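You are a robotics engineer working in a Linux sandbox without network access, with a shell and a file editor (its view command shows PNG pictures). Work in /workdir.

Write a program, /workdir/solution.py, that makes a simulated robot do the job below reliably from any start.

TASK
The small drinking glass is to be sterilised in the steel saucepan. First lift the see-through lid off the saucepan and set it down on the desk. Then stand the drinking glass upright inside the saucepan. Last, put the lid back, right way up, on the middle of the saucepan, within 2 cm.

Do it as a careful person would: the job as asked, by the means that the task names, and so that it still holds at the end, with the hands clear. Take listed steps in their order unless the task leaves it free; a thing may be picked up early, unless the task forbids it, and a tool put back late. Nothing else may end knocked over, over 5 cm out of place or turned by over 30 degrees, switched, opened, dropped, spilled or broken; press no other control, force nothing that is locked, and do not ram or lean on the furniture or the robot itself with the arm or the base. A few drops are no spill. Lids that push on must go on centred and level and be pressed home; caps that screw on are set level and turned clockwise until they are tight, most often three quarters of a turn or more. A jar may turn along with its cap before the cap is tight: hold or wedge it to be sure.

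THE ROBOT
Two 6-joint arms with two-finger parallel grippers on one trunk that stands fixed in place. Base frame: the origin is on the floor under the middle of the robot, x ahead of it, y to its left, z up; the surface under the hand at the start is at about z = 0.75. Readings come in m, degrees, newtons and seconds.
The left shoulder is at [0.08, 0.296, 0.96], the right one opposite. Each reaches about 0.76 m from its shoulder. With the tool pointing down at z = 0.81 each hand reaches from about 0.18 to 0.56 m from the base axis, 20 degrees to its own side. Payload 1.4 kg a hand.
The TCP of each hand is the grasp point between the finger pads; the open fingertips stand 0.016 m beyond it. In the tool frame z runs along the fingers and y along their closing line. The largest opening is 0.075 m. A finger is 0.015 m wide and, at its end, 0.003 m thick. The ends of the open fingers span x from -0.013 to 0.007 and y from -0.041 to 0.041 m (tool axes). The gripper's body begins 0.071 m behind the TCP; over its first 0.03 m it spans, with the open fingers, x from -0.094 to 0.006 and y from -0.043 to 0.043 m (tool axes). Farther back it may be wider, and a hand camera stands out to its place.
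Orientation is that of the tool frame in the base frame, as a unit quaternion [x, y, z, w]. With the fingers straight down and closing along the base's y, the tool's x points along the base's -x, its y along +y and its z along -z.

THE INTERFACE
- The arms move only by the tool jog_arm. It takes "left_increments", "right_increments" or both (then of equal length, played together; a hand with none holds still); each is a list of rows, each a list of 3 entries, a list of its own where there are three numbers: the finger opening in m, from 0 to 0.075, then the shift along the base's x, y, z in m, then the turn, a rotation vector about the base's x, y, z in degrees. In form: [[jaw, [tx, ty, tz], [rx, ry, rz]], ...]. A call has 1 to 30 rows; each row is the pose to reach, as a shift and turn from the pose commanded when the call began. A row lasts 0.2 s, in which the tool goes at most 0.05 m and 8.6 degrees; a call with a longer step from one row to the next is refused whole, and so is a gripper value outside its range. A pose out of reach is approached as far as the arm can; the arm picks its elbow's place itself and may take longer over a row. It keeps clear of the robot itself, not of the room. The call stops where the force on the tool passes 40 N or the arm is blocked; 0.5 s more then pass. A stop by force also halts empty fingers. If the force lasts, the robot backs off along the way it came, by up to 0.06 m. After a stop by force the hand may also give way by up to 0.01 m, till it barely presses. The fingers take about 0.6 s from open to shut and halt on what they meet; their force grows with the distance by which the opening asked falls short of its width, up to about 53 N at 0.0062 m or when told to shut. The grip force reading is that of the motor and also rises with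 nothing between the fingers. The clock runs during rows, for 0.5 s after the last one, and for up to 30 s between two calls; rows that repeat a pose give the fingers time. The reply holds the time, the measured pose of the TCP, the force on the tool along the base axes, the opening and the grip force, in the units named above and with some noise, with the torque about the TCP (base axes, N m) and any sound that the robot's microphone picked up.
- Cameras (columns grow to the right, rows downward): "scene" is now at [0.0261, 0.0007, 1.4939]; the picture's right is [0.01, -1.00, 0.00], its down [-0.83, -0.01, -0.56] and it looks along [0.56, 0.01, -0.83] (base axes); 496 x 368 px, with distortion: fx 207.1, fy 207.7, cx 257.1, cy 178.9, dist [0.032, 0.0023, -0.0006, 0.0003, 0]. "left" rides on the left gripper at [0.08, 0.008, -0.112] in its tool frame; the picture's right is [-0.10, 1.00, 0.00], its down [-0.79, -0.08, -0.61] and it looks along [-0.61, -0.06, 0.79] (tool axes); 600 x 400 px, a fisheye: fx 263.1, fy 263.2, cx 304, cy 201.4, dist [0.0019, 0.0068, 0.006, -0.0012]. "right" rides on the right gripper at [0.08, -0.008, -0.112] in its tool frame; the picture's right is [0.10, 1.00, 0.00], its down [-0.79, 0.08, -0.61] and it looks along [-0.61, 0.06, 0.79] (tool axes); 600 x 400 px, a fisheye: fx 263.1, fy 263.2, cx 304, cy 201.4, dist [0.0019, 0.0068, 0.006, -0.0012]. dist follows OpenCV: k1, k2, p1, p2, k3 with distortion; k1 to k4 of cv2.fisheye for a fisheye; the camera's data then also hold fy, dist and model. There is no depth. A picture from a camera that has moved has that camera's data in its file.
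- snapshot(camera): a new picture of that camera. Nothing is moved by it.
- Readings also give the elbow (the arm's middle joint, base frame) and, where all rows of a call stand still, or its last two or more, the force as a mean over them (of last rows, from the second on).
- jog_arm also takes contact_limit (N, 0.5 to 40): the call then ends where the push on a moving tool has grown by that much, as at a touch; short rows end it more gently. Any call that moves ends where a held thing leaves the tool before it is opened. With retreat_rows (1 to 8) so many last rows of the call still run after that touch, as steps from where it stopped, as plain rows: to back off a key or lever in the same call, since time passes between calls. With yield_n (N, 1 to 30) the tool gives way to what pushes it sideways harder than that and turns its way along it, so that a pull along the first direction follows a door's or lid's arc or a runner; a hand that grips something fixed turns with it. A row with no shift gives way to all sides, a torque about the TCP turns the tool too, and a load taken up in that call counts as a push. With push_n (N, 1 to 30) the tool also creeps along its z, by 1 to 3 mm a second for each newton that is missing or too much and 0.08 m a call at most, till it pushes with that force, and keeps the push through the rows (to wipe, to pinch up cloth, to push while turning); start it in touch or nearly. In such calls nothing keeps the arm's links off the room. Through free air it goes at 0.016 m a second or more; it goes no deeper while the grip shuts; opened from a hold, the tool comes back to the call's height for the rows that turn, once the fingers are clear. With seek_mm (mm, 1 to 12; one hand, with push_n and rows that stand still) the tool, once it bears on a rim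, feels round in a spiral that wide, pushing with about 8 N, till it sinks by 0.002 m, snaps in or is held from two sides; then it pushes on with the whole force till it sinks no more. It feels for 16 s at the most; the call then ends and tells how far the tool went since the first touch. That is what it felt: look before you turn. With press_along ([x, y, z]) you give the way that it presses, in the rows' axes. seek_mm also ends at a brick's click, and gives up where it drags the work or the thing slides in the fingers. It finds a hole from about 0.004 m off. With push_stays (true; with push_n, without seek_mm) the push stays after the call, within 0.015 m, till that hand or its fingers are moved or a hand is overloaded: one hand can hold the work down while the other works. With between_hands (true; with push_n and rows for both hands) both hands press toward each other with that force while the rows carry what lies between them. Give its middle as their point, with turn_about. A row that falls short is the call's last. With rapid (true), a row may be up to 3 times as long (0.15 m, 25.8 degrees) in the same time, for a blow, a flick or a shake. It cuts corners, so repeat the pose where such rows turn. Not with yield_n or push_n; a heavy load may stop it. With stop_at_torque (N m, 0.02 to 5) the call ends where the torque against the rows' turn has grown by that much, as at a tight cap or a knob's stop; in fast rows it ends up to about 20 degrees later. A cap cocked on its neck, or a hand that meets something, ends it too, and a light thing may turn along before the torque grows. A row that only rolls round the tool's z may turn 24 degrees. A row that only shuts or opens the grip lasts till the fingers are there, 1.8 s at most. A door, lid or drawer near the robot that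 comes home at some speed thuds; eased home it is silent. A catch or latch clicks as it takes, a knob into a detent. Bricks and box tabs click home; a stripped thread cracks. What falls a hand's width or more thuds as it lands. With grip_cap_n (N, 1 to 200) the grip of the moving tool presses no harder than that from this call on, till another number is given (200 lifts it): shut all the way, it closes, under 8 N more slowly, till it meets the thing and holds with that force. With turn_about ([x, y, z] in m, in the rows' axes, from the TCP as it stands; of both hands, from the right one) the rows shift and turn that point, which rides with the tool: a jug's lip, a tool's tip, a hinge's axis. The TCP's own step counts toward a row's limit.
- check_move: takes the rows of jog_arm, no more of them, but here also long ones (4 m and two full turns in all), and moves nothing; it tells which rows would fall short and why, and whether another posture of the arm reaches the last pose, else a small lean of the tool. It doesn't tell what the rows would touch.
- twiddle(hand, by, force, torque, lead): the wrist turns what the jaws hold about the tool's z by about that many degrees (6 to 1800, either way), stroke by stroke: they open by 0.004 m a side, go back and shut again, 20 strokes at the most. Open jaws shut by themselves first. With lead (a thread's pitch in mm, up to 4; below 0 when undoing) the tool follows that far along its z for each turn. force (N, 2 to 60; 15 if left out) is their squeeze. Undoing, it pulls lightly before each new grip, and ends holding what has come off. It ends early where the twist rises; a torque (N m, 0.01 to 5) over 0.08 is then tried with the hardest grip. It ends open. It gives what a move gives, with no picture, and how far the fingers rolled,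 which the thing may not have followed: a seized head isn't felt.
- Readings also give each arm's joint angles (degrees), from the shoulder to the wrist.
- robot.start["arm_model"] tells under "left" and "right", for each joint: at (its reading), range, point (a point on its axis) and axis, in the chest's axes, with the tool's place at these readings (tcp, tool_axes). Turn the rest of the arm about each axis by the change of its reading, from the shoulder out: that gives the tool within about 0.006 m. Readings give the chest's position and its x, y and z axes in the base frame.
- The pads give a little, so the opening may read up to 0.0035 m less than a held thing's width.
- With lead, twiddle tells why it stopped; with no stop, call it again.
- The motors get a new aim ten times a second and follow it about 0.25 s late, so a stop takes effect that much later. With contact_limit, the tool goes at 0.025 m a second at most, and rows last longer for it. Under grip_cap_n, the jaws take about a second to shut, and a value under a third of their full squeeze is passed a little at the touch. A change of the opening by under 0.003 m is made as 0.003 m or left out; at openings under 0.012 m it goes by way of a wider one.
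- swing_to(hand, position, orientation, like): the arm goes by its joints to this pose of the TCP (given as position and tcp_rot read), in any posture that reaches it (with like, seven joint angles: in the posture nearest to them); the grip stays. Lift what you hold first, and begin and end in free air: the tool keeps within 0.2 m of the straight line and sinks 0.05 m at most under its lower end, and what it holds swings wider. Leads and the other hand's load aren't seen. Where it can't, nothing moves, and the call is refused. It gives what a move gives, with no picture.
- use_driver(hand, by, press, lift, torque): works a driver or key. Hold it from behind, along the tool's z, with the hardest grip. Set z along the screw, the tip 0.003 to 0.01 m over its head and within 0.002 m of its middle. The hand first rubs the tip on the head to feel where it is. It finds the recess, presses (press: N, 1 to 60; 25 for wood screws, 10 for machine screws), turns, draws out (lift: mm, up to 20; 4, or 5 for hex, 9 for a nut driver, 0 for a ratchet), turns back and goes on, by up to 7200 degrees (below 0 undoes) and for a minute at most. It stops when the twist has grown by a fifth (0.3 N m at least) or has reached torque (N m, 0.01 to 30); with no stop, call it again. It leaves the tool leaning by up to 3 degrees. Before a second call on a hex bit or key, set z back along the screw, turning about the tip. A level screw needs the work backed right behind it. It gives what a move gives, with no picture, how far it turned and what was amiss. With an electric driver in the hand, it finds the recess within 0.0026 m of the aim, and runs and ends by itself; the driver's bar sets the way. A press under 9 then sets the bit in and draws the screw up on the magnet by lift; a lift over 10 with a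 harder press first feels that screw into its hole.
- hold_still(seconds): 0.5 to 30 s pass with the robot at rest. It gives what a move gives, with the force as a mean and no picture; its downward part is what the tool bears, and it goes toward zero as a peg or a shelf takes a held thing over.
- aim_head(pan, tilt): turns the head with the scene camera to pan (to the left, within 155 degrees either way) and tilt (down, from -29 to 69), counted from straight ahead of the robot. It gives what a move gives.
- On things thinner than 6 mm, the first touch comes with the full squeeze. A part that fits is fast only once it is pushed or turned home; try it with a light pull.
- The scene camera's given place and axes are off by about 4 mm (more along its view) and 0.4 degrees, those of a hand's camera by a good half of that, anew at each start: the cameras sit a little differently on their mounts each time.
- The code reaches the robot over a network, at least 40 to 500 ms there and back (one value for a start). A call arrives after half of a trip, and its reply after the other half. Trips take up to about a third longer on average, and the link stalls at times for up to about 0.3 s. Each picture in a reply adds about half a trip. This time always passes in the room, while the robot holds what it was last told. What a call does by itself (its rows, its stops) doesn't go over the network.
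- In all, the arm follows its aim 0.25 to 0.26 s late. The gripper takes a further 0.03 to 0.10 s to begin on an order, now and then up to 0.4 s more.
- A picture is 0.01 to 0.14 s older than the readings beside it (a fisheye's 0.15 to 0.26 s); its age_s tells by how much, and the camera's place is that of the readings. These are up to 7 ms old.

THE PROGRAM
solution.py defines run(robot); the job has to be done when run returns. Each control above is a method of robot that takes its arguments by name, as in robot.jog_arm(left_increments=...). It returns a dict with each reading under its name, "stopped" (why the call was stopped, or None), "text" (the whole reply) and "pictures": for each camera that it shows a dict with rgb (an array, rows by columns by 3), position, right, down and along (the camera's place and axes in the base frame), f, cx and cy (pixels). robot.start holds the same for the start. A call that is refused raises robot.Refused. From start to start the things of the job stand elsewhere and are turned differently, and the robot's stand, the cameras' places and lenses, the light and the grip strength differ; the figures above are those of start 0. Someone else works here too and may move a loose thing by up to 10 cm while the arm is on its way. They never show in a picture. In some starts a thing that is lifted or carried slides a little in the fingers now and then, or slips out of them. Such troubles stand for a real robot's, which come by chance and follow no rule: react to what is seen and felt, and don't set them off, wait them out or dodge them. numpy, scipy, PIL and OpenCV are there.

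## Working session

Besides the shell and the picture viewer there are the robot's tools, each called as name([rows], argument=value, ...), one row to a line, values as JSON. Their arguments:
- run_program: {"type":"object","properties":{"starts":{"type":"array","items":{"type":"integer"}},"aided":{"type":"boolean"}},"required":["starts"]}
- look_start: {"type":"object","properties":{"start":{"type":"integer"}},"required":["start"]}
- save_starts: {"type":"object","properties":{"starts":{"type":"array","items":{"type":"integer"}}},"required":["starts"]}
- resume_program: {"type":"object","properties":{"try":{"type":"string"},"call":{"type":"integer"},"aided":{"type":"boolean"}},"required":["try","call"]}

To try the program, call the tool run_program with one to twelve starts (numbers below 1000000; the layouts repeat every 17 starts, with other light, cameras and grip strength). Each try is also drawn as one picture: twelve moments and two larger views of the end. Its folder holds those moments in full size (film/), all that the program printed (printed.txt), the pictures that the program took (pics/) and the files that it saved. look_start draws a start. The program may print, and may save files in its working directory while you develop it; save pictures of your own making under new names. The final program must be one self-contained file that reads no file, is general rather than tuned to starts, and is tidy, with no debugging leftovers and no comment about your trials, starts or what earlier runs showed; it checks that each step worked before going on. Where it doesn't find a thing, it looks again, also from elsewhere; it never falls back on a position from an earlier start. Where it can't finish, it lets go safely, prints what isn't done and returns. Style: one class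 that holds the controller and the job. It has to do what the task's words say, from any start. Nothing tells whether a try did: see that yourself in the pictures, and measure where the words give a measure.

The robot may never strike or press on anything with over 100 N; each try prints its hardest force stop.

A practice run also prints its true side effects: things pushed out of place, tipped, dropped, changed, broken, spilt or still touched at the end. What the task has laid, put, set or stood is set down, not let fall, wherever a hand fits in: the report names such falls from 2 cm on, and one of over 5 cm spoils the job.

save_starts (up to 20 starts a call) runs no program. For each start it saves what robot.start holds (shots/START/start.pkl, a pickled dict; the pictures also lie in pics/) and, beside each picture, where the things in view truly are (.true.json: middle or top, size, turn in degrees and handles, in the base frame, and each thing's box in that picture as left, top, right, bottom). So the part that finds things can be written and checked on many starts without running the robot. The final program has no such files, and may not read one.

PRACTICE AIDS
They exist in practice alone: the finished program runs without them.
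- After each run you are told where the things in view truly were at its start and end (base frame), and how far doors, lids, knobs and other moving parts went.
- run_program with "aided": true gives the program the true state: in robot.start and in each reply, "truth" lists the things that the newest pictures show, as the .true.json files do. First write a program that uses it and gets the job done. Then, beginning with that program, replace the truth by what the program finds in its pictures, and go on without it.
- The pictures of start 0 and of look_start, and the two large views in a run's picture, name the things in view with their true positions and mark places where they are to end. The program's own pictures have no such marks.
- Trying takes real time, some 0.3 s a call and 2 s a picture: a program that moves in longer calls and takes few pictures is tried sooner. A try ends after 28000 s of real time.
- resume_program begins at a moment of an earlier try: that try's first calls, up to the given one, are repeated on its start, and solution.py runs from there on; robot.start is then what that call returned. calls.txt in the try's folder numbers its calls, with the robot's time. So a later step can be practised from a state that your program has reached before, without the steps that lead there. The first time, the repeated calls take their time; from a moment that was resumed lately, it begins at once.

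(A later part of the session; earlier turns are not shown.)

```bash
cd /workdir; cat dev/core.py
```

```text
"""Stand a small drinking glass in a lidded saucepan and put the lid back on.

The head camera finds the things roughly.  The arms' readings are some degrees
off, so every grasp and every set-down is guided by the hand's own camera, which
fits the known round rims of lid, saucepan and glass as circles in space.
Lengths are in metres, in the robot's base frame unless said otherwise.
"""
from types import SimpleNamespace as Record

import cv2
import numpy as np
from scipy.spatial.transform import Rotation

HANDS = ("left", "right")
UP = np.array([0.0, 0.0, 1.0])
DESK_Z = 0.75

# A rim is a circle with a tube round it, and shows as an outline or as a bright line.
# height: of the rim over the thing's foot.  grip: of the grasp point over the rim.
LID = Record(name="lid", radius=0.086, tube=0.003, line=False, height=0.014,
             grip=0.039, width=0.040, squeeze=200)
GLASS = Record(name="glass", radius=0.0278, tube=0.0, line=True, height=0.071,
               grip=-0.011, width=0.056, squeeze=30)
PAN = Record(name="saucepan", radius=0.086, tube=0.003, line=False, height=0.095)
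PAN_FLOOR = 0.005        # over the desk
PAN_BORE = 0.079         # inner radius
LID_SEAT = 0.005         # the seated lid's rim over the saucepan's
HANDLE_REACH = 0.255     # from the saucepan's middle

OPEN = 0.075
TRAVEL_Z = 0.95
HOVER = (0.045, 0.085)   # back from and above a grasp point
NEAR = (0.018, 0.036)
LEANS = range(15, 61, 5)
SWINGS = np.arange(-60, 61, 15)
HEAD_AIMS = ((0, 55), (-22, 60), (22, 60), (0, 44))
ROUNDS = 14


def unit(vectors):
    return vectors / np.linalg.norm(vectors, axis=-1, keepdims=True)


def at_height(point, z):
    return np.array([point[0], point[1], z])


def apart(a, b):
    """Level distance between points."""
    return np.linalg.norm(np.asarray(a)[..., :2] - np.asarray(b)[..., :2], axis=-1)


def angle(a, b):
    return np.degrees(np.arccos(np.clip(a @ b, -1.0, 1.0)))


def turn_between(a, b):
    return Rotation.align_vectors([b], [a])[0]


def tool_turn(heading, lean):
    """Tool whose fingers point down, lean toward the heading and close level."""
    heading, lean = np.broadcast_arrays(heading, lean)
    return Rotation.from_euler("ZY", np.stack([heading, 180.0 - lean], -1), degrees=True)


def stand_off(point, turn, back, up):
    """A place above the point and drawn back from it in the plane between the fingers."""
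    return point - back * unit(np.cross(turn.apply([0.0, 1.0, 0.0]), UP)) + up * UP


def plane_axes(normal):
    first = unit(np.cross(normal, [0.0, 1.0, 0.01]))
    return first, np.cross(normal, first)


def circle(centre, normal, radius, count=96):
    first, second = plane_axes(normal)
    around = np.linspace(0.0, 2 * np.pi, count, endpoint=False)[:, None]
    return centre + radius * (np.cos(around) * first + np.sin(around) * second)


def level_grid(centre, half_size, step):
    ticks = np.arange(-round(half_size / step), round(half_size / step) + 1) * step
    x, y = np.meshgrid(ticks, ticks)
    return centre + np.stack([x, y, np.zeros_like(x)], -1)


def finger_points(opening, side):
    """Outline of one wedge-shaped finger in the tool frame."""
    z = np.arange(0.016, -0.075, -0.005)
    stations = [-0.07, -0.05, -0.04, -0.026, 0.0, 0.016]
    front = np.interp(z, [-0.07, 0.016], [0.011, 0.007])
    back = np.interp(z, stations, [-0.09, -0.09, -0.065, -0.044, -0.019, -0.004])
    thick = np.interp(z, stations, [0.024, 0.024, 0.019, 0.014, 0.007, 0.003])
    return np.concatenate([np.stack([x, side * (opening / 2 + y), z], -1)
                           for x in (front, back) for y in (0 * thick, thick)])


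def hand_points(opening):
    """Outline of fingers, gripper body and hand camera in the tool frame."""
    body = [[x, y, z] for x in (-0.094, 0.006) for y in (-0.045, 0.0, 0.045) for z in (-0.071, -0.1)]
    stalk = [[x, 0.0, -0.118] for x in (0.0, 0.02, 0.04, 0.06)]
    camera = [[x, y, z] for x in (0.07, 0.1) for y in (-0.022, 0.0, 0.022) for z in (-0.105, -0.135)]
    return np.concatenate([finger_points(opening, 1), finger_points(opening, -1), body, stalk, camera])


def clearance(points, obstacles):
    """Least distance of each set of points from upright tubes (x, y, inner radius, outer radius, top)."""
    least = np.full(points.shape[:-2], 1.0)
    for x, y, inner, outer, top in obstacles:
        radius = apart(points, (x, y))
        beside, above = np.maximum(inner - radius, radius - outer), points[..., 2] - top
        outside = np.hypot(np.maximum(beside, 0.0), np.maximum(above, 0.0))
        least = np.minimum(least, (outside + np.minimum(np.maximum(beside, above), 0.0)).min(-1))
    return least


def make_view(picture):
    """A picture with its camera, its whiteness and a mask of the pixels to trust."""
    rgb = np.asarray(picture["rgb"], np.float32)
    view = Record(
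        position=np.array(picture["position"], float),
        turn=Rotation.from_matrix(np.array([picture["right"], picture["down"], picture["along"]]).T),
        focal=np.array([picture["f"], picture.get("fy", picture["f"])]),
        centre=np.array([picture["cx"], picture["cy"]]),
        dist=np.concatenate([picture.get("dist", []), np.zeros(5)]),
        fisheye=picture.get("model") == "fisheye",
        white=np.log(cv2.GaussianBlur(rgb.min(2), (0, 0), 0.7) + 15.0),
        usable=np.zeros(rgb.shape[:2], np.float32))
    soft = cv2.GaussianBlur(rgb, (0, 0), 1.0)
    view.brown = (soft[..., 0] - soft[..., 2]) / (soft.sum(2) + 15.0)
    view.usable[3:-3, 3:-3] = 1.0
    if view.fisheye:
        rows, columns = np.indices(view.usable.shape)
        view.usable[np.hypot(columns - view.centre[0], rows - view.centre[1]) > 1.07 * view.focal[0]] = 0.0
    return view


def project(view, points):
    local = (np.asarray(points) - view.position) @ view.turn.as_matrix()
    k = view.dist
    if view.fisheye:
        radius = np.hypot(local[..., 0], local[..., 1]) + 1e-12
        theta = np.arctan2(radius, local[..., 2])
        bent = theta * np.polyval([k[3], k[2], k[1], k[0], 1.0], np.minimum(theta, 1.5) ** 2)
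        return local[..., :2] * (bent / radius)[..., None] * view.focal + view.centre
    depth = np.maximum(local[..., 2], 1e-3)
    x, y = local[..., 0] / depth, local[..., 1] / depth
    square = x * x + y * y
    gain = np.polyval([k[4], k[1], k[0], 1.0], square)
    flat = np.stack([x * gain + 2 * k[2] * x * y + k[3] * (square + 2 * x * x),
                     y * gain + 2 * k[3] * x * y + k[2] * (square + 2 * y * y)], -1)
    return np.clip(flat, -9.0, 9.0) * view.focal + view.centre


def sample(image, pixels):
    """Values of an image at an array of pixel places; zero outside it."""
    places = np.atleast_2d(pixels[..., 0]).astype(np.float32), np.atleast_2d(pixels[..., 1]).astype(np.float32)
    return cv2.remap(image, *places, cv2.INTER_LINEAR).reshape(pixels.shape[:-1])


def hide(view, points, margin=5):
    """Distrust the part of the picture that the hull of these points covers."""
    hull = cv2.convexHull(project(view, points).round().astype(np.int32))
    cv2.fillConvexPoly(view.usable, hull, 0.0)
    cv2.polylines(view.usable, [hull], True, 0.0, 2 * margin)


def rim_candidates(view, thing, guess, reach, heights, count):
    """Likely centres of a level rim: the picture is laid on level planes and matched with a ring."""
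    step = 0.0015 if thing.line else 0.003
    radius = thing.radius + thing.tube
    kernel = level_grid(np.zeros(3), radius + 6 * step, step)
    span = np.linalg.norm(kernel, axis=-1) + 1e-9

    def ring(middle):
        weights = np.maximum(0.0, 1.0 - np.abs(span - middle) / (1.5 * step))
        return weights / weights.sum()

    lines = np.clip((view.white - cv2.GaussianBlur(view.white, (0, 0), 2.5)) / 0.1, 0.0, 1.0)
    lines = cv2.GaussianBlur(lines * view.usable, (0, 0), 0.8)
    found = []
    for height in heights:
        grid = level_grid(guess + height * UP, reach + radius + 6 * step, step)
        pixels = project(view, grid)
        if thing.line:
            score = cv2.filter2D(sample(lines, pixels), -1, ring(radius) - ring(radius + 4 * step))
        else:
            flat = cv2.GaussianBlur(sample(view.white, pixels), (0, 0), 0.8)
            slopes = [cv2.Sobel(flat, cv2.CV_32F, 1 - axis, axis) / 8 for axis in (0, 1)]
            weight = cv2.erode(sample(view.usable, pixels), np.ones((3, 3))) / (np.hypot(*slopes) + 0.05)
            score = -sum(cv2.filter2D(slopes[axis] * weight, -1, ring(radius) * kernel[..., axis] / span)
                         for axis in (0, 1))
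        score[apart(grid, guess) > reach] = -1.0
        for _ in range(count if len(heights) == 1 else 3):
            best = np.unravel_index(score.argmax(), score.shape)
            found.append((score[best], grid[best]))
            score[apart(grid, grid[best]) < 0.012] = -1.0
    return [centre for _, centre in sorted(found, key=lambda item: -item[0])[:count]]


def fit_rim(view, thing, centre, normal=UP, spans=(8, 5, 3, 2), level=False):
    """Fit a rim's place and normal to the picture; with level, only its x and y.

    support is the share of the rim's visible part that the picture bears out.
    """
    expected = normal
    slack = np.array([0.03, 0.03, 1e-4, 1e-3, 1e-3] if level else [0.03, 0.03, 0.03, 0.08, 0.08])
    for span in spans:
        points = circle(centre, normal, thing.radius)
        along = np.roll(points, -1, 0) - np.roll(points, 1, 0)
        outward = unit(np.cross(along, points - view.position))
        outward *= np.sign(np.sum(outward * (points - centre)))
        points = points + thing.tube * outward
        pixels = project(view, points)
        across = project(view, points + 0.001 * outward) - pixels
        tangent = unit(np.roll(pixels, -1, 0) - np.roll(pixels, 1, 0) + 1e-9)
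        across = unit(across - tangent * np.sum(across * tangent, 1, keepdims=True) + 1e-12)

        offsets = np.arange(-span - 3, span + 3.01, 0.25)
        probes = pixels[:, None] + offsets[:, None] * across[:, None]
        profile = np.mean([sample(view.white, probes + k * tangent[:, None]) for k in (-1, 0, 1)], 0)
        if thing.line:
            response = profile[:, 12:-12] - (profile[:, 4:-20] + profile[:, 20:-4]) / 2
        else:
            response = (profile[:, 6:-18] + profile[:, 9:-15] - profile[:, 15:-9] - profile[:, 18:-6]) / 2
        response *= sample(view.usable, probes[:, 12:-12]) > 0.99
        shift, strength = offsets[12:-12][response.argmax(1)], response.max(1)
        visible = sample(view.usable, pixels) > 0.99
        matched = visible & (strength > 0.05) & (np.abs(shift) < span)

        hinges = np.array(plane_axes(normal))
        rates = np.stack([np.sum((project(view, points + 1e-4 * axis) - pixels) * across, 1) / 1e-4
                          for axis in np.eye(3)], 1)
        rates = np.column_stack([rates, np.cross(points - centre, rates) @ hinges.T])
        prior = np.concatenate([np.zeros(3), hinges @ np.cross(normal, expected)])
        change = np.zeros(5)
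        for scale in (span, span / 2, span / 3, 0.7, 0.7):
            weight = matched * np.minimum(strength / 0.2, 1.0) / (1 + ((shift - rates @ change) / scale) ** 2) ** 2
            change = np.linalg.solve(rates.T @ (rates * weight[:, None]) + np.diag(slack ** -2),
                                     rates.T @ (weight * shift) + prior / slack ** 2)
        centre = centre + change[:3]
        normal = Rotation.from_rotvec(change[3:] @ hinges).apply(normal)
    agree = matched & (np.abs(shift - rates @ change) < 1.0)
    return Record(centre=centre, normal=normal, share=agree.mean(), support=agree.sum() / max(visible.sum(), 1))


def find_rim(view, thing, guess, reach, rise=0.024):
    """The best rim within reach of the guess and within rise of its height, or None."""
    starts = [guess] + rim_candidates(view, thing, guess, reach, np.arange(-rise, rise + 1e-4, 0.006), 8)
    fits = [fit_rim(view, thing, start) for start in starts]
    fits = [fit for fit in fits if fit.support > 0.55 and fit.share > 0.25
            and apart(fit.centre, guess) < reach + 0.01 and abs(fit.centre[2] - guess[2]) < rise + 0.01]
    return max(fits, key=lambda fit: fit.share * fit.support, default=None)


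class GlassIntoSaucepan:
    """Controller and job.  A step that finds something amiss raises RuntimeError;
    the robot then frees its hands, looks over the desk and goes on from what it sees."""

    def __init__(self, robot):
        self.robot = robot
        self.state = dict(robot.start)
        self.arms = {hand: self.read_arm(hand) for hand in HANDS}
        self.trim = {hand: Rotation.identity() for hand in HANDS}   # read turn = true turn * trim
        self.sag = {hand: (np.zeros(3), Rotation.identity()) for hand in HANDS}
        self.aim = {hand: self.reading(hand) for hand in HANDS}
        self.opening = {hand: OPEN for hand in HANDS}
        self.held = None
        self.pan = self.handle = self.lid = self.glass = self.desk = None
        self.glass_in = self.lid_back = False
        self.tried = []

    # ----- moving -----

    def send(self, control, **arguments):
        reply = getattr(self.robot, control)(**arguments)
        self.state.update(reply)
        return reply

    def reading(self, hand):
        return np.array(self.state[hand + "_position"]), Rotation.from_quat(self.state[hand + "_tcp_rot"])

    def pose(self, hand):
        position, turn = self.reading(hand)
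        return position, turn * self.trim[hand].inv()

    def jog(self, hand, position, turn, speed=0.15):
        """Shift the arm's command smoothly along a straight line."""
        shift = position - self.aim[hand][0]
        spin = (turn * self.aim[hand][1].inv()).as_rotvec(degrees=True)
        rows = max(np.linalg.norm(shift) / (0.2 * speed), np.linalg.norm(spin) / 5.0)
        count = int(np.clip(np.ceil(1.5 * rows), 1, 29))
        shares = np.append(np.arange(1, count + 1) / count, 1.0)
        reply = self.send("jog_arm", **{hand + "_increments": [
            [self.opening[hand], (share * shift).tolist(), (share * spin).tolist()]
            for share in shares * shares * (3 - 2 * shares)]})
        cut_short = reply["stopped"] or "out of reach" in reply["text"]
        self.aim[hand] = self.reading(hand) if cut_short else (position, turn)
        if reply["stopped"]:
            raise RuntimeError(f"the {hand} arm stopped: {reply['stopped']}")
        if self.held and self.held.hand == hand and not self.is_gripping(hand, self.held.thing):
            raise RuntimeError(f"the {self.held.thing.name} has left the fingers")

    def move(self, hand, position, turn, speed=0.15, within=None):
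        """Go to a pose; with within, push on against sag and friction till the hand is that close."""
        wanted = turn * self.trim[hand]
        shift, twist = self.sag[hand]
        for _ in range(6):
            self.jog(hand, position + shift, twist * wanted, speed)
            reached, facing = self.reading(hand)
            miss, skew = position - reached, (wanted * facing.inv()).as_rotvec()
< truncated lines 315-434 >
...             self.obstacles(glass=False), opening=0.066)
            option.cost += 20 * abs(beyond)
            options.append(option)
        return min(options, key=lambda option: option.cost)

    def free_spots(self, hand):
        """Places on bare desk for the rim of a lid, best first."""
        spots = level_grid(np.array([0.5, 0.0, DESK_Z]), 0.7, 0.005)
        bare = (sample(self.desk.brown, project(self.desk, spots)) > 0.11).astype(np.uint8)
        room = 0.005 * cv2.distanceTransform(bare, cv2.DIST_L2, 5)[::3, ::3].ravel()
        spots = spots[::3, ::3].reshape(-1, 3)
        room = np.minimum(room, clearance(spots[:, None], self.obstacles(lid=False)))
        cost = ((np.maximum(0.0, 0.145 - room) / 0.02) ** 2 + ((apart(spots, self.arms[hand].base) - 0.34) / 0.1) ** 2
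                + 3 * apart(spots, self.pan))
        if self.glass is not None:
            cost += (np.maximum(0.0, 0.27 - apart(spots, self.glass)) / 0.05) ** 2
        cost[room < 0.102] = np.inf
        chosen = []
        while len(chosen) < 3 and np.isfinite(cost.min()):
            best = cost.argmin()
            chosen.append((spots[best] + LID.height * UP, cost[best]))
            cost[apart(spots, spots[best]) < 0.07] = np.inf
        return chosen

    def choose(self, pairs, what):
        """The cheapest pair of stances for taking a thing and for setting it down."""
        best = min(pairs, key=lambda pair: pair[0].cost + pair[1].cost, default=None)
        if best is None or max(best[0].cost, best[1].cost) >= 100:
            raise RuntimeError(f"no hand has a clear way to {what}")
        self.tried += best
        return best

    # ----- seeing -----

    def look(self, camera):
        view = make_view(self.send("snapshot", camera=camera)["pictures"][camera])
        if camera in HANDS:
            position, turn = self.pose(camera)
            mend = turn * self.reading(camera)[1].inv()
            view.position, view.turn = position + mend.apply(view.position - position), mend * view.turn
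            for side in (-1, 1):
                hide(view, position + turn.apply(finger_points(self.state[camera + "_gripper_width"], side)))
            hide(view, position + turn.apply([[x, y, z] for x in (-0.09, 0.01) for y in (-0.06, 0.0, 0.06)
                                              for z in (-0.068, -0.1)]))
        return view

    def level_by(self, hand, reference, *others):
        """Learn the hand's true tilt from a rim that lies level, and mend the rims seen with it."""
        position, turn = self.pose(hand)
        mend = turn_between(reference.normal, UP)
        self.trim[hand] = (mend * turn).inv() * self.reading(hand)[1]
        for rim in (reference, *others):
            rim.centre, rim.normal = position + mend.apply(rim.centre - position), mend.apply(rim.normal)

    def sight(self, hand, thing, guess, leeway):
        """Find a thing with a hand's camera, and make sure it is still where it was."""
        rim = find_rim(self.look(hand), thing, guess, 0.13)
        if rim is None:
            raise RuntimeError(f"the {hand} camera does not find the {thing.name}")
        if apart(rim.centre, guess) > leeway:
            raise RuntimeError(f"the {thing.name} is {100 * apart(rim.centre, guess):.0f} cm from where it was seen")
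        return rim

    def sight_held(self, view):
        """Find the held thing's rim and keep how it sits in the fingers."""
        position, turn = self.pose(self.held.hand)
        rim = find_rim(view, self.held.thing, position + turn.apply(self.held.centre), 0.02, rise=0.018)
        if rim is None:
            raise RuntimeError(f"the {self.held.thing.name} is not seen in the fingers")
        self.held.centre, self.held.normal = turn.inv().apply([rim.centre - position, rim.normal])
        return rim

    def sight_pan_past_held(self, guess, leeway):
        """Find the held thing and the saucepan in one picture."""
        view = self.look(self.held.hand)
        own = self.sight_held(view)
        if self.held.thing is LID:
            band = np.array([circle(own.centre + up * own.normal, own.normal, radius, 48)
                             for radius, up in ((0.09, 0.0), (0.078, 0.007), (0.078, -LID.height))])
            for index in range(48):
                hide(view, band[:, [index - 1, index]].reshape(-1, 3), margin=3)
            hide(view, np.concatenate([circle(own.centre + up * own.normal, own.normal, 0.02) for up in (0.016, 0.045)]))
        pan = find_rim(view, PAN, guess, 0.13)
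        if pan is None or apart(pan.centre, guess) > leeway:
            raise RuntimeError("the saucepan is not where it was seen")
        self.level_by(self.held.hand, pan)
        return pan.centre

    def read_desk(self, view):
        """Find saucepan, handle, lid and glass in a picture of the whole desk."""
        def rims(thing, z, count):
            starts = rim_candidates(view, thing, np.array([0.5, 0.0, z]), 0.6, [0.0], count)
            fits = [fit_rim(view, thing, start, spans=(2, 2, 1.5), level=True) for start in starts]
            return [fit.centre for fit in sorted(fits, key=lambda fit: -fit.share) if fit.share > 0.6]

        def brownness(centre, radius):
            return np.median(sample(view.brown, project(view, circle(centre, UP, radius))))

        pans = [rim for rim in rims(PAN, DESK_Z + PAN.height, 6) if brownness(rim, 0.045) < 0.1]
        if not pans:
            return False
        self.pan, self.desk = pans[0], view
        ways = circle(np.zeros(3), UP, 1.0, 180)
        stations = at_height(self.pan, DESK_Z + 0.085) + np.linspace(0.115, 0.24, 20)[:, None, None] * ways
        middle, *flanks = [sample(view.white, project(view, stations + side * np.cross(ways, UP)))
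                           for side in (0.0, -0.025, 0.025)]
        self.handle = ways[np.clip(middle - np.mean(flanks, 0), -0.5, 0.5).mean(0).argmax()]
        lids = [rim for rim in rims(LID, DESK_Z + LID.height, 8)
                if brownness(rim, 0.055) > 0.1 and apart(rim, self.pan) > 0.15]
        self.lid = lids[0] if lids else self.pan + LID_SEAT * UP
        glasses = [rim for rim in rims(GLASS, DESK_Z + GLASS.height, 16)
                   if apart(rim, self.pan) > 0.1 and apart(rim, self.lid) > 0.1 and brownness(rim, 0.04) > 0.11]
        self.glass = glasses[0] if glasses else None
        return self.glass_in or self.glass is not None

    def survey(self):
        """With both hands out of the way, look over the desk until all that is needed is found."""
        for hand in HANDS:
            self.park(hand)
        for pan, tilt in HEAD_AIMS:
            self.send("aim_head", pan=pan, tilt=tilt)
            if self.read_desk(self.look("scene")):
                return
        raise RuntimeError("the saucepan or the glass is not found")

    # ----- handling -----

    def pick(self, thing, stance):
        """Grasp a thing under the eye of the hand's camera and lift it clear."""
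        hand, turn = stance.hand, stance.turn
        hover = stand_off(stance.point, turn, *HOVER)
        if hover[2] < TRAVEL_Z:
            self.move(hand, at_height(hover, TRAVEL_Z), turn)
        self.move(hand, hover, turn)
        rim = self.sight(hand, thing, stance.point - thing.grip * UP, 0.04)
        self.level_by(hand, rim)
        self.move(hand, stand_off(rim.centre + thing.grip * UP, turn, *NEAR), turn, speed=0.06, within=0.005)
        rim = self.sight(hand, thing, rim.centre, 0.02)
        self.level_by(hand, rim)
        for _ in range(3):
            self.move(hand, stand_off(rim.centre + thing.grip * UP, turn, 0.002, 0.0), turn, speed=0.04, within=0.002)
            rim = self.sight(hand, thing, rim.centre, 0.015)
            position, facing = self.pose(hand)
            if np.linalg.norm(stand_off(rim.centre + thing.grip * UP, turn, 0.002, 0.0) - position) < 0.004:
                break
        else:
            raise RuntimeError(f"the fingers do not come to rest round the {thing.name}")
        self.set_fingers(hand, 0.0, thing.squeeze)
        if not self.is_gripping(hand, thing):
            raise RuntimeError(f"the fingers have missed the {thing.name}")
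        centre, normal = facing.inv().apply([rim.centre - position, rim.normal])
        self.held = Record(hand=hand, thing=thing, centre=centre, normal=normal, source=stance, taken_at=position)
        for lift in (0.012, 0.028):
            self.move(hand, position + lift * UP, turn, speed=0.04, within=0.006)
        self.sight_held(self.look(hand))

    def holding_pose(self, rim_centre, turn):
        """The hand's pose, close to this turn, that holds the thing level with its rim there."""
        turn = turn_between(turn.apply(self.held.normal), UP) * turn
        return rim_centre - turn.apply(self.held.centre), turn

    def carry(self, position, turn):
        """Take the held thing over all that stands on the desk to a pose at travel height."""
        hand = self.held.hand
        start, facing = self.pose(hand)
        self.move(hand, at_height(stand_off(start, facing, 0.03, 0.0), TRAVEL_Z - 0.01), facing, speed=0.1, within=0.012)
        self.move(hand, position, turn, speed=0.12, within=0.008)

    def set_down(self, position, turn, opening=OPEN):
        """Lower the held thing till its weight is off the arm, then let go."""
        hand = self.held.hand
        for height in (0.016, 0.008, 0.002):
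            if self.pose(hand)[0][2] > position[2] + height + 0.003:
                self.move(hand, position + height * UP, turn, speed=0.03, within=0.003 if height > 0.01 else None)
        self.forget_sag(hand)
        for depth in np.arange(0.005, 0.035, 0.004):
            self.move(hand, position - depth * UP, turn, speed=0.02)
            if self.pose(hand)[0][2] - (position[2] - depth) > 0.007:
                break
        else:
            raise RuntimeError(f"nothing bears the {self.held.thing.name}")
        self.held = None
        self.set_fingers(hand, opening)

    def step_back(self, hand):
        """Draw the open fingers off a thing, to where the hand's camera sees it well."""
        position, turn = self.pose(hand)
        self.move(hand, stand_off(position, turn, 0.006, 0.05), turn, speed=0.05)
        self.move(hand, stand_off(position, turn, 0.04, 0.095), turn, speed=0.08)

    # ----- the job -----

    def uncover(self):
        """Lift the lid off the saucepan and set it down on the desk."""
        pairs = []
        for hand in HANDS:
            takes = sorted((self.lid_stance(hand, lean, self.lid) for lean in LEANS), key=lambda take: take.cost)
            for spot, cost in self.free_spots(hand):
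                for take in takes[:2]:
                    put = self.lid_stance(hand, take.lean, spot)
                    put.cost += min(cost, 50.0) / 3
                    pairs.append((take, put))
        take, put = self.choose(pairs, "lay the lid aside")
        self.pick(LID, take)
        spot = put.point - LID.grip * UP
        self.carry(at_height(put.point, TRAVEL_Z - 0.01), put.turn)
        self.move(put.hand, *self.holding_pose(spot + 0.035 * UP, put.turn), speed=0.08)
        self.sight_held(self.look(put.hand))
        self.set_down(*self.holding_pose(spot, put.turn))
        self.step_back(put.hand)

    def load(self):
        """Stand the glass in the open saucepan."""
        take, put = self.choose([(self.glass_stance(hand, lean), self.pan_stance(hand, lean))
                                 for hand in HANDS for lean in LEANS], "put the glass in the saucepan")
        hand, aside = put.hand, at_height(put.point - self.pan, 0.0)
        sunk = (PAN_FLOOR + GLASS.height - PAN.height) * UP
        self.pick(GLASS, take)
        self.carry(at_height(stand_off(put.point, put.turn, 0.06, 0.0), TRAVEL_Z - 0.01), put.turn)
        pan = self.sight_pan_past_held(self.pan, 0.04)
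        for back, up, within in ((0.025, 0.112, 0.006), (0.01, 0.05, 0.004)):
            rim = stand_off(pan + aside + sunk, put.turn, back, up)
            self.move(hand, *self.holding_pose(rim, put.turn), speed=0.06, within=within)
            pan = self.sight_pan_past_held(pan, 0.02)
        self.set_down(*self.holding_pose(pan + aside + sunk, put.turn), opening=0.069)
        self.step_back(hand)
        glass = find_rim(self.look(hand), GLASS, pan + sunk, 0.055, rise=0.012)
        if glass is None or angle(glass.normal, UP) > 12:
            raise RuntimeError("the glass is not seen upright in the saucepan")
        self.glass_in = True

    def cover(self):
        """Put the lid on the middle of the saucepan."""
        seat = self.pan + LID_SEAT * UP
        take, put = self.choose([(self.lid_stance(hand, lean, self.lid), self.lid_stance(hand, lean, seat))
                                 for hand in HANDS for lean in LEANS], "put the lid back")
        hand = put.hand
        self.pick(LID, take)
        self.carry(stand_off(put.point, put.turn, 0.05, 0.055), put.turn)
        pan = self.sight_pan_past_held(self.pan, 0.04)
        self.move(hand, *self.holding_pose(stand_off(pan, put.turn, 0.025, 0.045), put.turn), speed=0.04, within=0.003)
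        pan = self.sight_pan_past_held(pan, 0.02)
        self.move(hand, *self.holding_pose(pan + 0.028 * UP, put.turn), speed=0.03, within=0.0015)
        self.set_down(*self.holding_pose(pan + LID_SEAT * UP, put.turn))
        self.step_back(hand)
        lid = self.sight(hand, LID, pan + LID_SEAT * UP, 0.015)
        if angle(lid.normal, UP) > 2.2:
            raise RuntimeError("the lid lies askew on the saucepan")
        self.lid_back = True

    def free_hands(self):
        """After a setback: set a thing that is still held back where it came from, and open the fingers."""
        if self.held and self.is_gripping(self.held.hand, self.held.thing):
            turn = self.held.source.turn
            self.carry(at_height(stand_off(self.held.taken_at, turn, 0.03, 0.0), TRAVEL_Z - 0.01), turn)
            self.move(self.held.hand, self.held.taken_at + 0.03 * UP, turn, speed=0.06, within=0.004)
            self.set_down(self.held.taken_at, turn)
        self.held = None
        for hand in HANDS:
            if self.opening[hand] < GLASS.width:
                self.set_fingers(hand, 0.069)

    def run(self):
        for _ in range(ROUNDS):
            try:
                self.free_hands()
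                self.survey()
                if self.lid_back:
                    print("Done: the glass stands in the saucepan and the lid is back on.")
                    return
                if self.glass_in:
                    self.cover()
                elif apart(self.lid, self.pan) < 0.1:
                    self.uncover()
                else:
                    self.load()
            except (RuntimeError, self.robot.Refused) as setback:
                print(f"Setback: {setback}.")
        print("Not done.")


def run(robot):
    GlassIntoSaucepan(robot).run()
```

```bash
cd /workdir; cat dev/tail.py; echo ------; cat dev/t5.py; echo ------; cat dev/ring.py; echo -----; cat dev/mk.sh; ls dev runs
```

```text
# ---------------- development logging ----------------
import pickle, sys, time, traceback
np.set_printoptions(precision=4, suppress=True, linewidth=200)
LOG = []
_find_rim = find_rim
def find_rim(view, thing, guess, reach, rise=0.024):
    r = _find_rim(view, thing, guess, reach, rise)
    LOG[-1].setdefault('finds', []).append(dict(thing=thing.name, guess=guess.copy(), reach=reach, rise=rise, usable=np.packbits(view.usable > .5),
        vp=view.position.copy(), vq=view.turn.as_quat(), res=r and dict(vars(r))))
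    print('    find', thing.name, 'None' if r is None else f'{r.centre} d={((r.centre-guess)*1000).round(1)} n={r.normal[:2]} share {r.share:.2f} sup {r.support:.2f}')
    return r
class Dev(GlassIntoSaucepan):
    ncall = 0
    def send(self, control, **a):
        self.ncall += 1
        r = super().send(control, **a)
        if r['stopped'] or 'out of reach' in r['text'] or 'sound' in r['text']:
            print('  !!', self.ncall, r['stopped'], [l for l in r['text'].split('\n') if 'reach' in l or 'sound' in l])
        return r
    def jog(self, hand, position, turn, speed=0.15):
        try: super().jog(hand, position, turn, speed)
        finally:
            p, t = self.reading(hand)
            print(f'   jog#{self.ncall} t={self.state["time_s"]} {hand[0]} at {p} lead {((p-position)*1000).round(1)} {(t*turn.inv()).as_rotvec(degrees=True).round(1)} F {self.state[hand+"_contact_force"]} w {self.state[hand+"_gripper_width"]}')
    def set_fingers(self, hand, opening, squeeze=200):
        super().set_fingers(hand, opening, squeeze)
        print(f'  fingers#{self.ncall}', opening, self.state[hand+'_gripper_width'], self.state[hand+'_gripper_force'], self.reading(hand)[0])
    def look(self, camera):
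        v = super().look(camera)
        names = [f.name for f in traceback.extract_stack()[:-1]]
        tag = '/'.join(names[max(i for i, n in enumerate(names) if n == 'run') + 1:][:2])
        tr = {x['name']: x for x in self.state.get('truth') or [] if 'centre' in x}
        LOG.append(dict(tag=tag, cam=camera, call=self.ncall, pic=self.state['pictures'][camera], truth=tr, trim={h: self.trim[h].as_quat() for h in HANDS},
                        held=self.held and (self.held.thing.name, self.held.centre, self.held.normal),
                        st={k: x for k, x in self.state.items() if k not in ('pictures', 'text', 'arm_model', 'truth')}))
        print(f'  LOOK {len(LOG)-1} #{self.ncall}', tag, camera, [(n[-5:], x['centre'], x['tilt']) for n, x in tr.items() if 'sauce' in n or 'glass' in n])
        return v
    def read_desk(self, view):
        r = super().read_desk(view)
        print('  desk', r, 'pan', self.pan, 'handle', None if self.handle is None else np.degrees(np.arctan2(self.handle[1], self.handle[0])).round(), 'lid', self.lid, 'glass', self.glass)
        return r
    def choose(self, pairs, what):
        b = super().choose(pairs, what)
        print('PLAN', what, [(s.hand, s.lean, int(s.swing), s.point.round(3).tolist(), round(float(s.cost), 1)) for s in b])
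        return b
def run(robot):
    try: Dev(robot).run()
    finally:
        pickle.dump(LOG, open('log.pkl', 'wb'))
        print('END')
------
import sys,pickle,time,glob;sys.path.insert(0,'dev')
from core import *
np.set_printoptions(precision=3,suppress=True,linewidth=200)
class Stop(Exception):pass
class T(GlassIntoSaucepan):
    def choose(s,pairs,what):
        b=super().choose(pairs,what);s.b=b;print('    ',what[:12],[(x.hand[0],x.lean,int(x.swing),x.point[:2].round(2).tolist(),round(float(x.cost),1)) for x in b]);raise Stop
for d in sorted(glob.glob('runs/005*')+glob.glob('runs/006*start29')+glob.glob('runs/006*start3?')):
    n=int(d.split('start')[1])%17
    e=pickle.load(open(d+'/log.pkl','rb'))[0]
    c=T(Record(start=pickle.load(open(f'shots/{n}/start.pkl','rb'))));t=time.time()
    ok=c.read_desk(make_view(e['pic']));tr=e['truth']
    print(n,ok,'pan err',((c.pan-tr['saucepan lid']['centre'])[:2]*1000).round(),'glass',None if c.glass is None else ((c.glass-tr['small glass']['centre'])[:2]*1000).round(),'handle',np.degrees(np.arctan2(c.handle[1],c.handle[0])).round(),tr['saucepan']['yaw'],'lid on pan',apart(c.lid,c.pan)<.01,round(time.time()-t,1))
    for f in (c.uncover,c.load,c.cover):
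        try:f()
        except Stop:
            if f==c.uncover:c.lid=c.b[1].point-LID.grip*UP
            if f==c.load:c.glass=None
        except RuntimeError as x:print(x)
        c.tried=[]
    print('     time',round(time.time()-t,1))
------
import numpy as np, cv2
from scipy.spatial.transform import Rotation as Rot
from scipy.ndimage import gaussian_filter1d
UP=np.array([0,0,1.])
def unit(v): return v/np.linalg.norm(v,axis=-1,keepdims=True)
def circle(c,n,r,N=96):
    a=unit(np.cross(n,[0.3,1,0.01]));b=np.cross(n,a);t=np.linspace(0,2*np.pi,N,endpoint=False)
    return c+r*(np.cos(t)[:,None]*a+np.sin(t)[:,None]*b)
def sample(im,uv):
    uv=uv.astype(np.float32);return cv2.remap(im,uv[...,0],uv[...,1],cv2.INTER_LINEAR,borderMode=cv2.BORDER_CONSTANT,borderValue=0)
def prep(c,p=None,R=None,jaw=.075):
    w=c.rgb.min(2).astype(np.float32); c.L=np.log(cv2.GaussianBlur(w,(0,0),.7)+15)
    m=np.ones(w.shape,np.uint8)
    if c.fish:
        yy,xx=np.mgrid[:w.shape[0],:w.shape[1]];m[np.hypot(xx-c.c[0],yy-c.c[1])>285]=0
        for s in (-1,1):
            F=np.array([[.008,0,.016],[.008,.003,.016],[-.004,0,.016],[-.045,0,-.027],[-.09,0,-.05],[.011,.024,-.052],[.011,.024,-.07],[0,0,-.07],[0,-jaw/2,-.07]])
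            F[:,1]=(F[:,1]+jaw/2)*s
            cv2.fillConvexPoly(m,cv2.convexHull(c.proj(p+F[:-1]@R.T).astype(np.int32)),0)
        m[285:,150:480]=0
    m[[0,-1]]=0;m[:,[0,-1]]=0
    c.ok=cv2.erode(m,np.ones((7,7),np.uint8)).astype(np.float32)
def outline(cam,c,n,r,tube):
    X=circle(c,n,r);v=unit(X-cam.p);T=unit(np.roll(X,-1,0)-np.roll(X,1,0))
    o=unit(np.cross(T,v));o*=np.sign(np.sum(o*(X-c)))
    return X+tube*o,o
def fit(cam,c,n,r,kind,tube=0.,spans=(8,5,3,2),n0=UP,tilt_sd=.06):
    c=np.array(c,float);n=np.array(n,float)
    for span in spans:
        X,o=outline(cam,c,n,r,tube);uv=cam.proj(X)
        tg=unit(np.roll(uv,-1,0)-np.roll(uv,1,0));nn=np.stack([tg[:,1],-tg[:,0]],1)
        nn*=np.sign(np.sum(nn*(cam.proj(X+.001*o)-uv),1))[:,None]
        t=np.arange(-span-3,span+3.01,.25)
        pr=sum(sample(cam.L,uv[:,None]+t[None,:,None]*nn[:,None]+k*tg[:,None]) for k in (-1,0,1))/3
        if kind=='edge': resp=pr[:,8:-16]+pr[:,4:-20]-pr[:,16:-8]-pr[:,20:-4]; resp=resp/2
        else: resp=pr[:,12:-12]-(pr[:,2:-22]+pr[:,22:-2])/2
        t=t[12:-12];k=resp.argmax(1);s=resp.max(1);d=t[k]
        vis=sample(cam.ok,uv[:,None])[:,0]>.99
        good=vis&(s>.06)&(k>0)&(k<len(t)-1)&(sample(cam.ok,(uv+d[:,None]*nn)[:,None])[:,0]>.99)
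        a=unit(np.cross(n,[0.3,1,0.01]));b=np.cross(n,a)
        J3=np.stack([np.sum((cam.proj(X+1e-4*e)-uv)*nn,1)/1e-4 for e in np.eye(3)],1)
        J=np.c_[J3,np.sum(J3*np.cross(a,X-c),1),np.sum(J3*np.cross(b,X-c),1)]
        w0=good*np.minimum(s/.2,1);x=np.zeros(5)
        tl=np.cross(n,n0);P=np.diag([1/.03**2]*3+[1/tilt_sd**2]*2);x0=np.r_[0,0,0,tl@a,tl@b]
        for sc in (span,span/2,span/3,.7,.7):
            w=w0/(1+((d-J@x)/sc)**2)**2
            x=np.linalg.solve(J.T@(J*w[:,None])+P,J.T@(w*d)+P@x0)
        c=c+x[:3];n=Rot.from_rotvec(x[3]*a+x[4]*b).apply(n)
    inl=good&(np.abs(d-J@x)<1.)
    return c,n,inl.sum()/max(vis.sum(),1),vis.mean(),(uv+d[:,None]*nn,inl,vis)
def propose(cam,c0,r,kind,reach,dzs,step,top=4):
    if kind=='edge':
        g=np.hypot(cv2.Sobel(cam.L,cv2.CV_32F,1,0),cv2.Sobel(cam.L,cv2.CV_32F,0,1))/8
    else: g=None
    out=[]
    k=int((reach+r)/step)+4;ax=np.arange(-k,k+1)*step;gx,gy=np.meshgrid(ax,ax)
    m=int(r/step)+3;kx,ky=np.meshgrid(np.arange(-m,m+1),np.arange(-m,m+1));rr=np.hypot(kx,ky)+1e-9
    K=np.maximum(0,1-np.abs(rr-r/step)/1.5);K/=K.sum()
    if kind=='ridge':
        f=np.clip((cam.L-cv2.GaussianBlur(cam.L,(0,0),2.5))/.1,0,1)*cam.ok
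        f=cv2.GaussianBlur(f,(0,0),1)
    for dz in dzs:
        X=np.stack([gx+c0[0],gy+c0[1],gx*0+c0[2]+dz],-1);uv=cam.proj(X)
        if kind=='edge':
            L=cv2.GaussianBlur(sample(cam.L,uv),(0,0),.8);ok=cv2.erode(sample(cam.ok,uv),np.ones((3,3)))
            dx=cv2.Sobel(L,cv2.CV_32F,1,0)/8;dy=cv2.Sobel(L,cv2.CV_32F,0,1)/8;nr=ok/(np.hypot(dx,dy)+.05)
            S=-cv2.filter2D(dx*nr,-1,K*kx/rr)-cv2.filter2D(dy*nr,-1,K*ky/rr)
        else:
            K2=np.maximum(0,1-np.abs(rr-r/step-3)/1.5);K2/=K2.sum()
            S=cv2.filter2D(sample(f,uv),-1,K-K2)
        S[np.hypot(gx,gy)>reach]=-1
        for _ in range(2):
            i=np.unravel_index(S.argmax(),S.shape);out.append((S[i],X[i]));S[np.hypot(gx-gx[i],gy-gy[i])<.012]=-1
    out.sort(key=lambda a:-a[0]);return out[:top]
def find(cam,c0,r,kind,tube,reach=.12,dzs=np.arange(-.024,.025,.006),step=.002,**k):
    res=[fit(cam,c,UP,r,kind,tube,**k) for s,c in propose(cam,c0,r+tube,kind,reach,dzs,step)]
    return max(res,key=lambda a:a[2]*np.sqrt(a[3]))
def draw(cam,fits,S=2):
    im=cv2.resize((255*(cam.rgb[:,:,::-1]/255.)**.7).astype(np.uint8),None,fx=S,fy=S,interpolation=cv2.INTER_CUBIC)
    for f in fits:
        for u,i,v in zip(*f[4]):
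            if v: cv2.circle(im,tuple(((u+.5)*S).astype(int).tolist()),1,(0,255,0) if i else (0,0,255),-1)
    return im
-----
cat dev/core.py dev/tail.py > solution.py
dev:
a.png
b.png
base.py
cam.py
core.py
kin.py
m1.png
m2.png
mk.sh
mkproto.sh
mont.py
proto_main.py
ring.py
show.py
t1.py
t2.py
t3.py
t4.py
t5.py
tail.py

runs:
002_start0
003_start3
004_start0
005_start17
005_start18
005_start19
005_start20
005_start21
005_start22
005_start23
005_start24
005_start25
005_start26
005_start27
005_start28
006_start1
006_start11
006_start12
006_start15
006_start16
006_start29
006_start30
006_start31
006_start32
006_start33
006_start5
006_start8
007_start14
```

```bash
cd /workdir; sed -n 305,440p dev/core.py
```

```text
    def move(self, hand, position, turn, speed=0.15, within=None):
        """Go to a pose; with within, push on against sag and friction till the hand is that close."""
        wanted = turn * self.trim[hand]
        shift, twist = self.sag[hand]
        for _ in range(6):
            self.jog(hand, position + shift, twist * wanted, speed)
            reached, facing = self.reading(hand)
            miss, skew = position - reached, (wanted * facing.inv()).as_rotvec()
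            if within is None or (np.linalg.norm(miss) < within and np.linalg.norm(skew) < 0.02 + within):
                return
            shift = np.clip(shift + 0.75 * miss, -0.04, 0.04)
            twist = Rotation.from_rotvec(np.clip(twist.as_rotvec() + 0.6 * skew, -0.1, 0.1))
            self.sag[hand] = shift, twist

    def forget_sag(self, hand):
        self.sag[hand] = np.zeros(3), Rotation.identity()

    def set_fingers(self, hand, opening, squeeze=200):
        self.opening[hand] = opening
        rows = [[opening, [0.0] * 3, [0.0] * 3]] * 6
        if self.send("jog_arm", grip_cap_n=squeeze, **{hand + "_increments": rows})["stopped"]:
            self.aim[hand] = self.reading(hand)

    def is_gripping(self, hand, thing):
        return abs(self.state[hand + "_gripper_width"] - thing.width) < 0.25 * thing.width

    def rise(self, hand):
        """Bring an empty hand up out of the work, clear of all things on the desk."""
        position, turn = self.pose(hand)
        self.forget_sag(hand)
        if position[2] < TRAVEL_Z - 0.03:
            self.move(hand, stand_off(position, turn, 0.008, 0.05), turn, speed=0.05)
            self.move(hand, at_height(stand_off(position, turn, 0.04, 0.0), TRAVEL_Z + 0.02), turn)

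    def park(self, hand):
        """Take an empty hand out of the head camera's view of the desk."""
        side = np.sign(self.arms[hand].base[1])
        place = self.arms[hand].base + [0.23, 0.08 * side, 0.0]
        place[2] = DESK_Z + 0.35
        if np.linalg.norm(self.pose(hand)[0] - place) > 0.02:
            self.rise(hand)
            self.opening[hand] = OPEN
            self.move(hand, place, tool_turn(18.0 * side, 45.0))

    # ----- planning -----

    def read_arm(self, hand):
        model, chest = self.state["arm_model"][hand], np.array(self.state["chest position"])
        joints = [index for index, axis in enumerate(model["axis"]) if any(axis)]
        pivots = np.array(model["point"])[joints] + chest
        return Record(base=pivots[0], pivots=pivots, axes=unit(np.array(model["axis"])[joints]),
                      at=np.radians(model["at"])[joints], limits=np.radians(model["range"])[joints],
                      tcp=np.array(model["tcp"]) + chest,
                      turn=Rotation.from_matrix(np.array(model["tool_axes"]).T))

    def joint_room(self, hand, positions, turns):
        """Degrees that the joints keep from their limits at each pose; below zero if out of reach."""
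        arm = self.arms[hand]
        angles = np.tile(arm.at, (len(positions), 1))
        for _ in range(30):
            turned, shifted, pivots, axes = Rotation.identity(len(positions)), 0.0, [], []
            for pivot, axis, change in zip(arm.pivots, arm.axes, (angles - arm.at).T):
                pivots.append(turned.apply(pivot) + shifted)
                axes.append(turned.apply(axis))
                turned = turned * Rotation.from_rotvec(np.outer(change, axis))
                shifted = pivots[-1] - turned.apply(pivot)
            tcp = turned.apply(arm.tcp) + shifted
            miss = np.hstack([positions - tcp, 0.2 * (turns * (turned * arm.turn).inv()).as_rotvec()])
            rates = np.concatenate([np.cross(axes, tcp - np.array(pivots)), 0.2 * np.array(axes)], 2)
            rates = rates.transpose(1, 0, 2)
            change = np.linalg.solve(rates @ rates.transpose(0, 2, 1) + 1e-4 * np.eye(6), rates @ miss[..., None])
            change = change[..., 0] / np.maximum(1.0, np.abs(change).max(1) / 0.3)
            angles = np.clip(angles + change, *arm.limits.T)
        room = np.degrees(np.minimum(angles - arm.limits[:, 0], arm.limits[:, 1] - angles).min(1))
        miss = np.linalg.norm(miss, axis=1)
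        return np.where(miss < 0.001, room, -1000 * miss)

    def bearing(self, hand, point):
        way = point - self.arms[hand].base
        return np.degrees(np.arctan2(way[1], way[0]))

    def obstacles(self, lid=True, glass=True):
        tubes = [(*self.pan[:2], PAN_BORE, 0.09, DESK_Z + 0.097)]
        tubes += [(*(self.pan + reach * self.handle)[:2], -1.0, 0.015, DESK_Z + 0.1)
                  for reach in np.linspace(0.1, HANDLE_REACH, 12)]
        if lid and self.lid is not None:
            tubes += [(*self.lid[:2], -1.0, 0.09, self.lid[2] + 0.015), (*self.lid[:2], -1.0, 0.02, self.lid[2] + 0.045)]
        if glass and self.glass is not None:
            tubes.append((*self.glass[:2], -1.0, 0.03, self.glass[2]))
        return tubes

    def stance(self, hand, lean, point, ways, obstacles, opening=OPEN):
        """The best heading for a hand of this lean at a point, and its cost.

        ways are the places (back, up) from the point that the hand has to reach as well.
        """
        turns = tool_turn(self.bearing(hand, point) + SWINGS, lean)
        outward = unit(at_height(point - self.arms[hand].base, 0.0))
        places = np.array([stand_off(point, turns, back, up) for back, up in ((0.0, 0.0), *ways)])
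        room = self.joint_room(hand, places.reshape(-1, 3) + 0.008 * outward,
                               Rotation.concatenate([turns] * len(places))).reshape(len(places), -1).min(0)
        outline = places[:, :, None] + hand_points(opening) @ turns.as_matrix().transpose(0, 2, 1)
        gap = np.minimum(clearance(outline, obstacles), outline[..., 2].min(-1) - DESK_Z).min(0)
        cost = (((lean - 22) / 20) ** 2 + (SWINGS / 40) ** 2
                + (np.maximum(0.0, 0.025 - gap) / 0.008) ** 2 + 100 * (gap < -0.004)
                + (np.maximum(0.0, 16 - np.maximum(room, 0.0)) / 10) ** 2 + np.where(room < 0, 100 - room, 0.0))
        for earlier in self.tried:
            if earlier.hand == hand and apart(earlier.point, point) < 0.02:
                cost += 0.8 * (SWINGS == earlier.swing)
        best = cost.argmin()
        return Record(hand=hand, lean=lean, swing=SWINGS[best], point=point, turn=turns[best], cost=cost[best])

    def lid_stance(self, hand, lean, rim):
        ways = (HOVER, (0.0, 0.05), (0.045, max(0.08, TRAVEL_Z - rim[2] - LID.grip)))
        return self.stance(hand, lean, rim + LID.grip * UP, ways, self.obstacles(lid=False))

    def glass_stance(self, hand, lean):
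        ways = (HOVER, (0.0, 0.04), (0.045, TRAVEL_Z - self.glass[2] - GLASS.grip))
        return self.stance(hand, lean, self.glass + GLASS.grip * UP, ways, self.obstacles(glass=False))

    def pan_stance(self, hand, lean):
        """For standing the glass in the saucepan, in its middle or a little beyond or short of it."""
        outward = unit(at_height(self.pan - self.arms[hand].base, 0.0))
        middle = at_height(self.pan, DESK_Z + PAN_FLOOR + GLASS.height + GLASS.grip)
        options = []
        for beyond in (0.0, 0.01, -0.01, 0.02):
            option = self.stance(hand, lean, middle + beyond * outward, ((0.008, 0.05), (0.03, 0.125)),
                                 self.obstacles(glass=False), opening=0.066)
            option.cost += 20 * abs(beyond)
            options.append(option)
        return min(options, key=lambda option: option.cost)

    def free_spots(self, hand):
        """Places on bare desk for the rim of a lid, best first."""
        spots = level_grid(np.array([0.5, 0.0, DESK_Z]), 0.7, 0.005)
```

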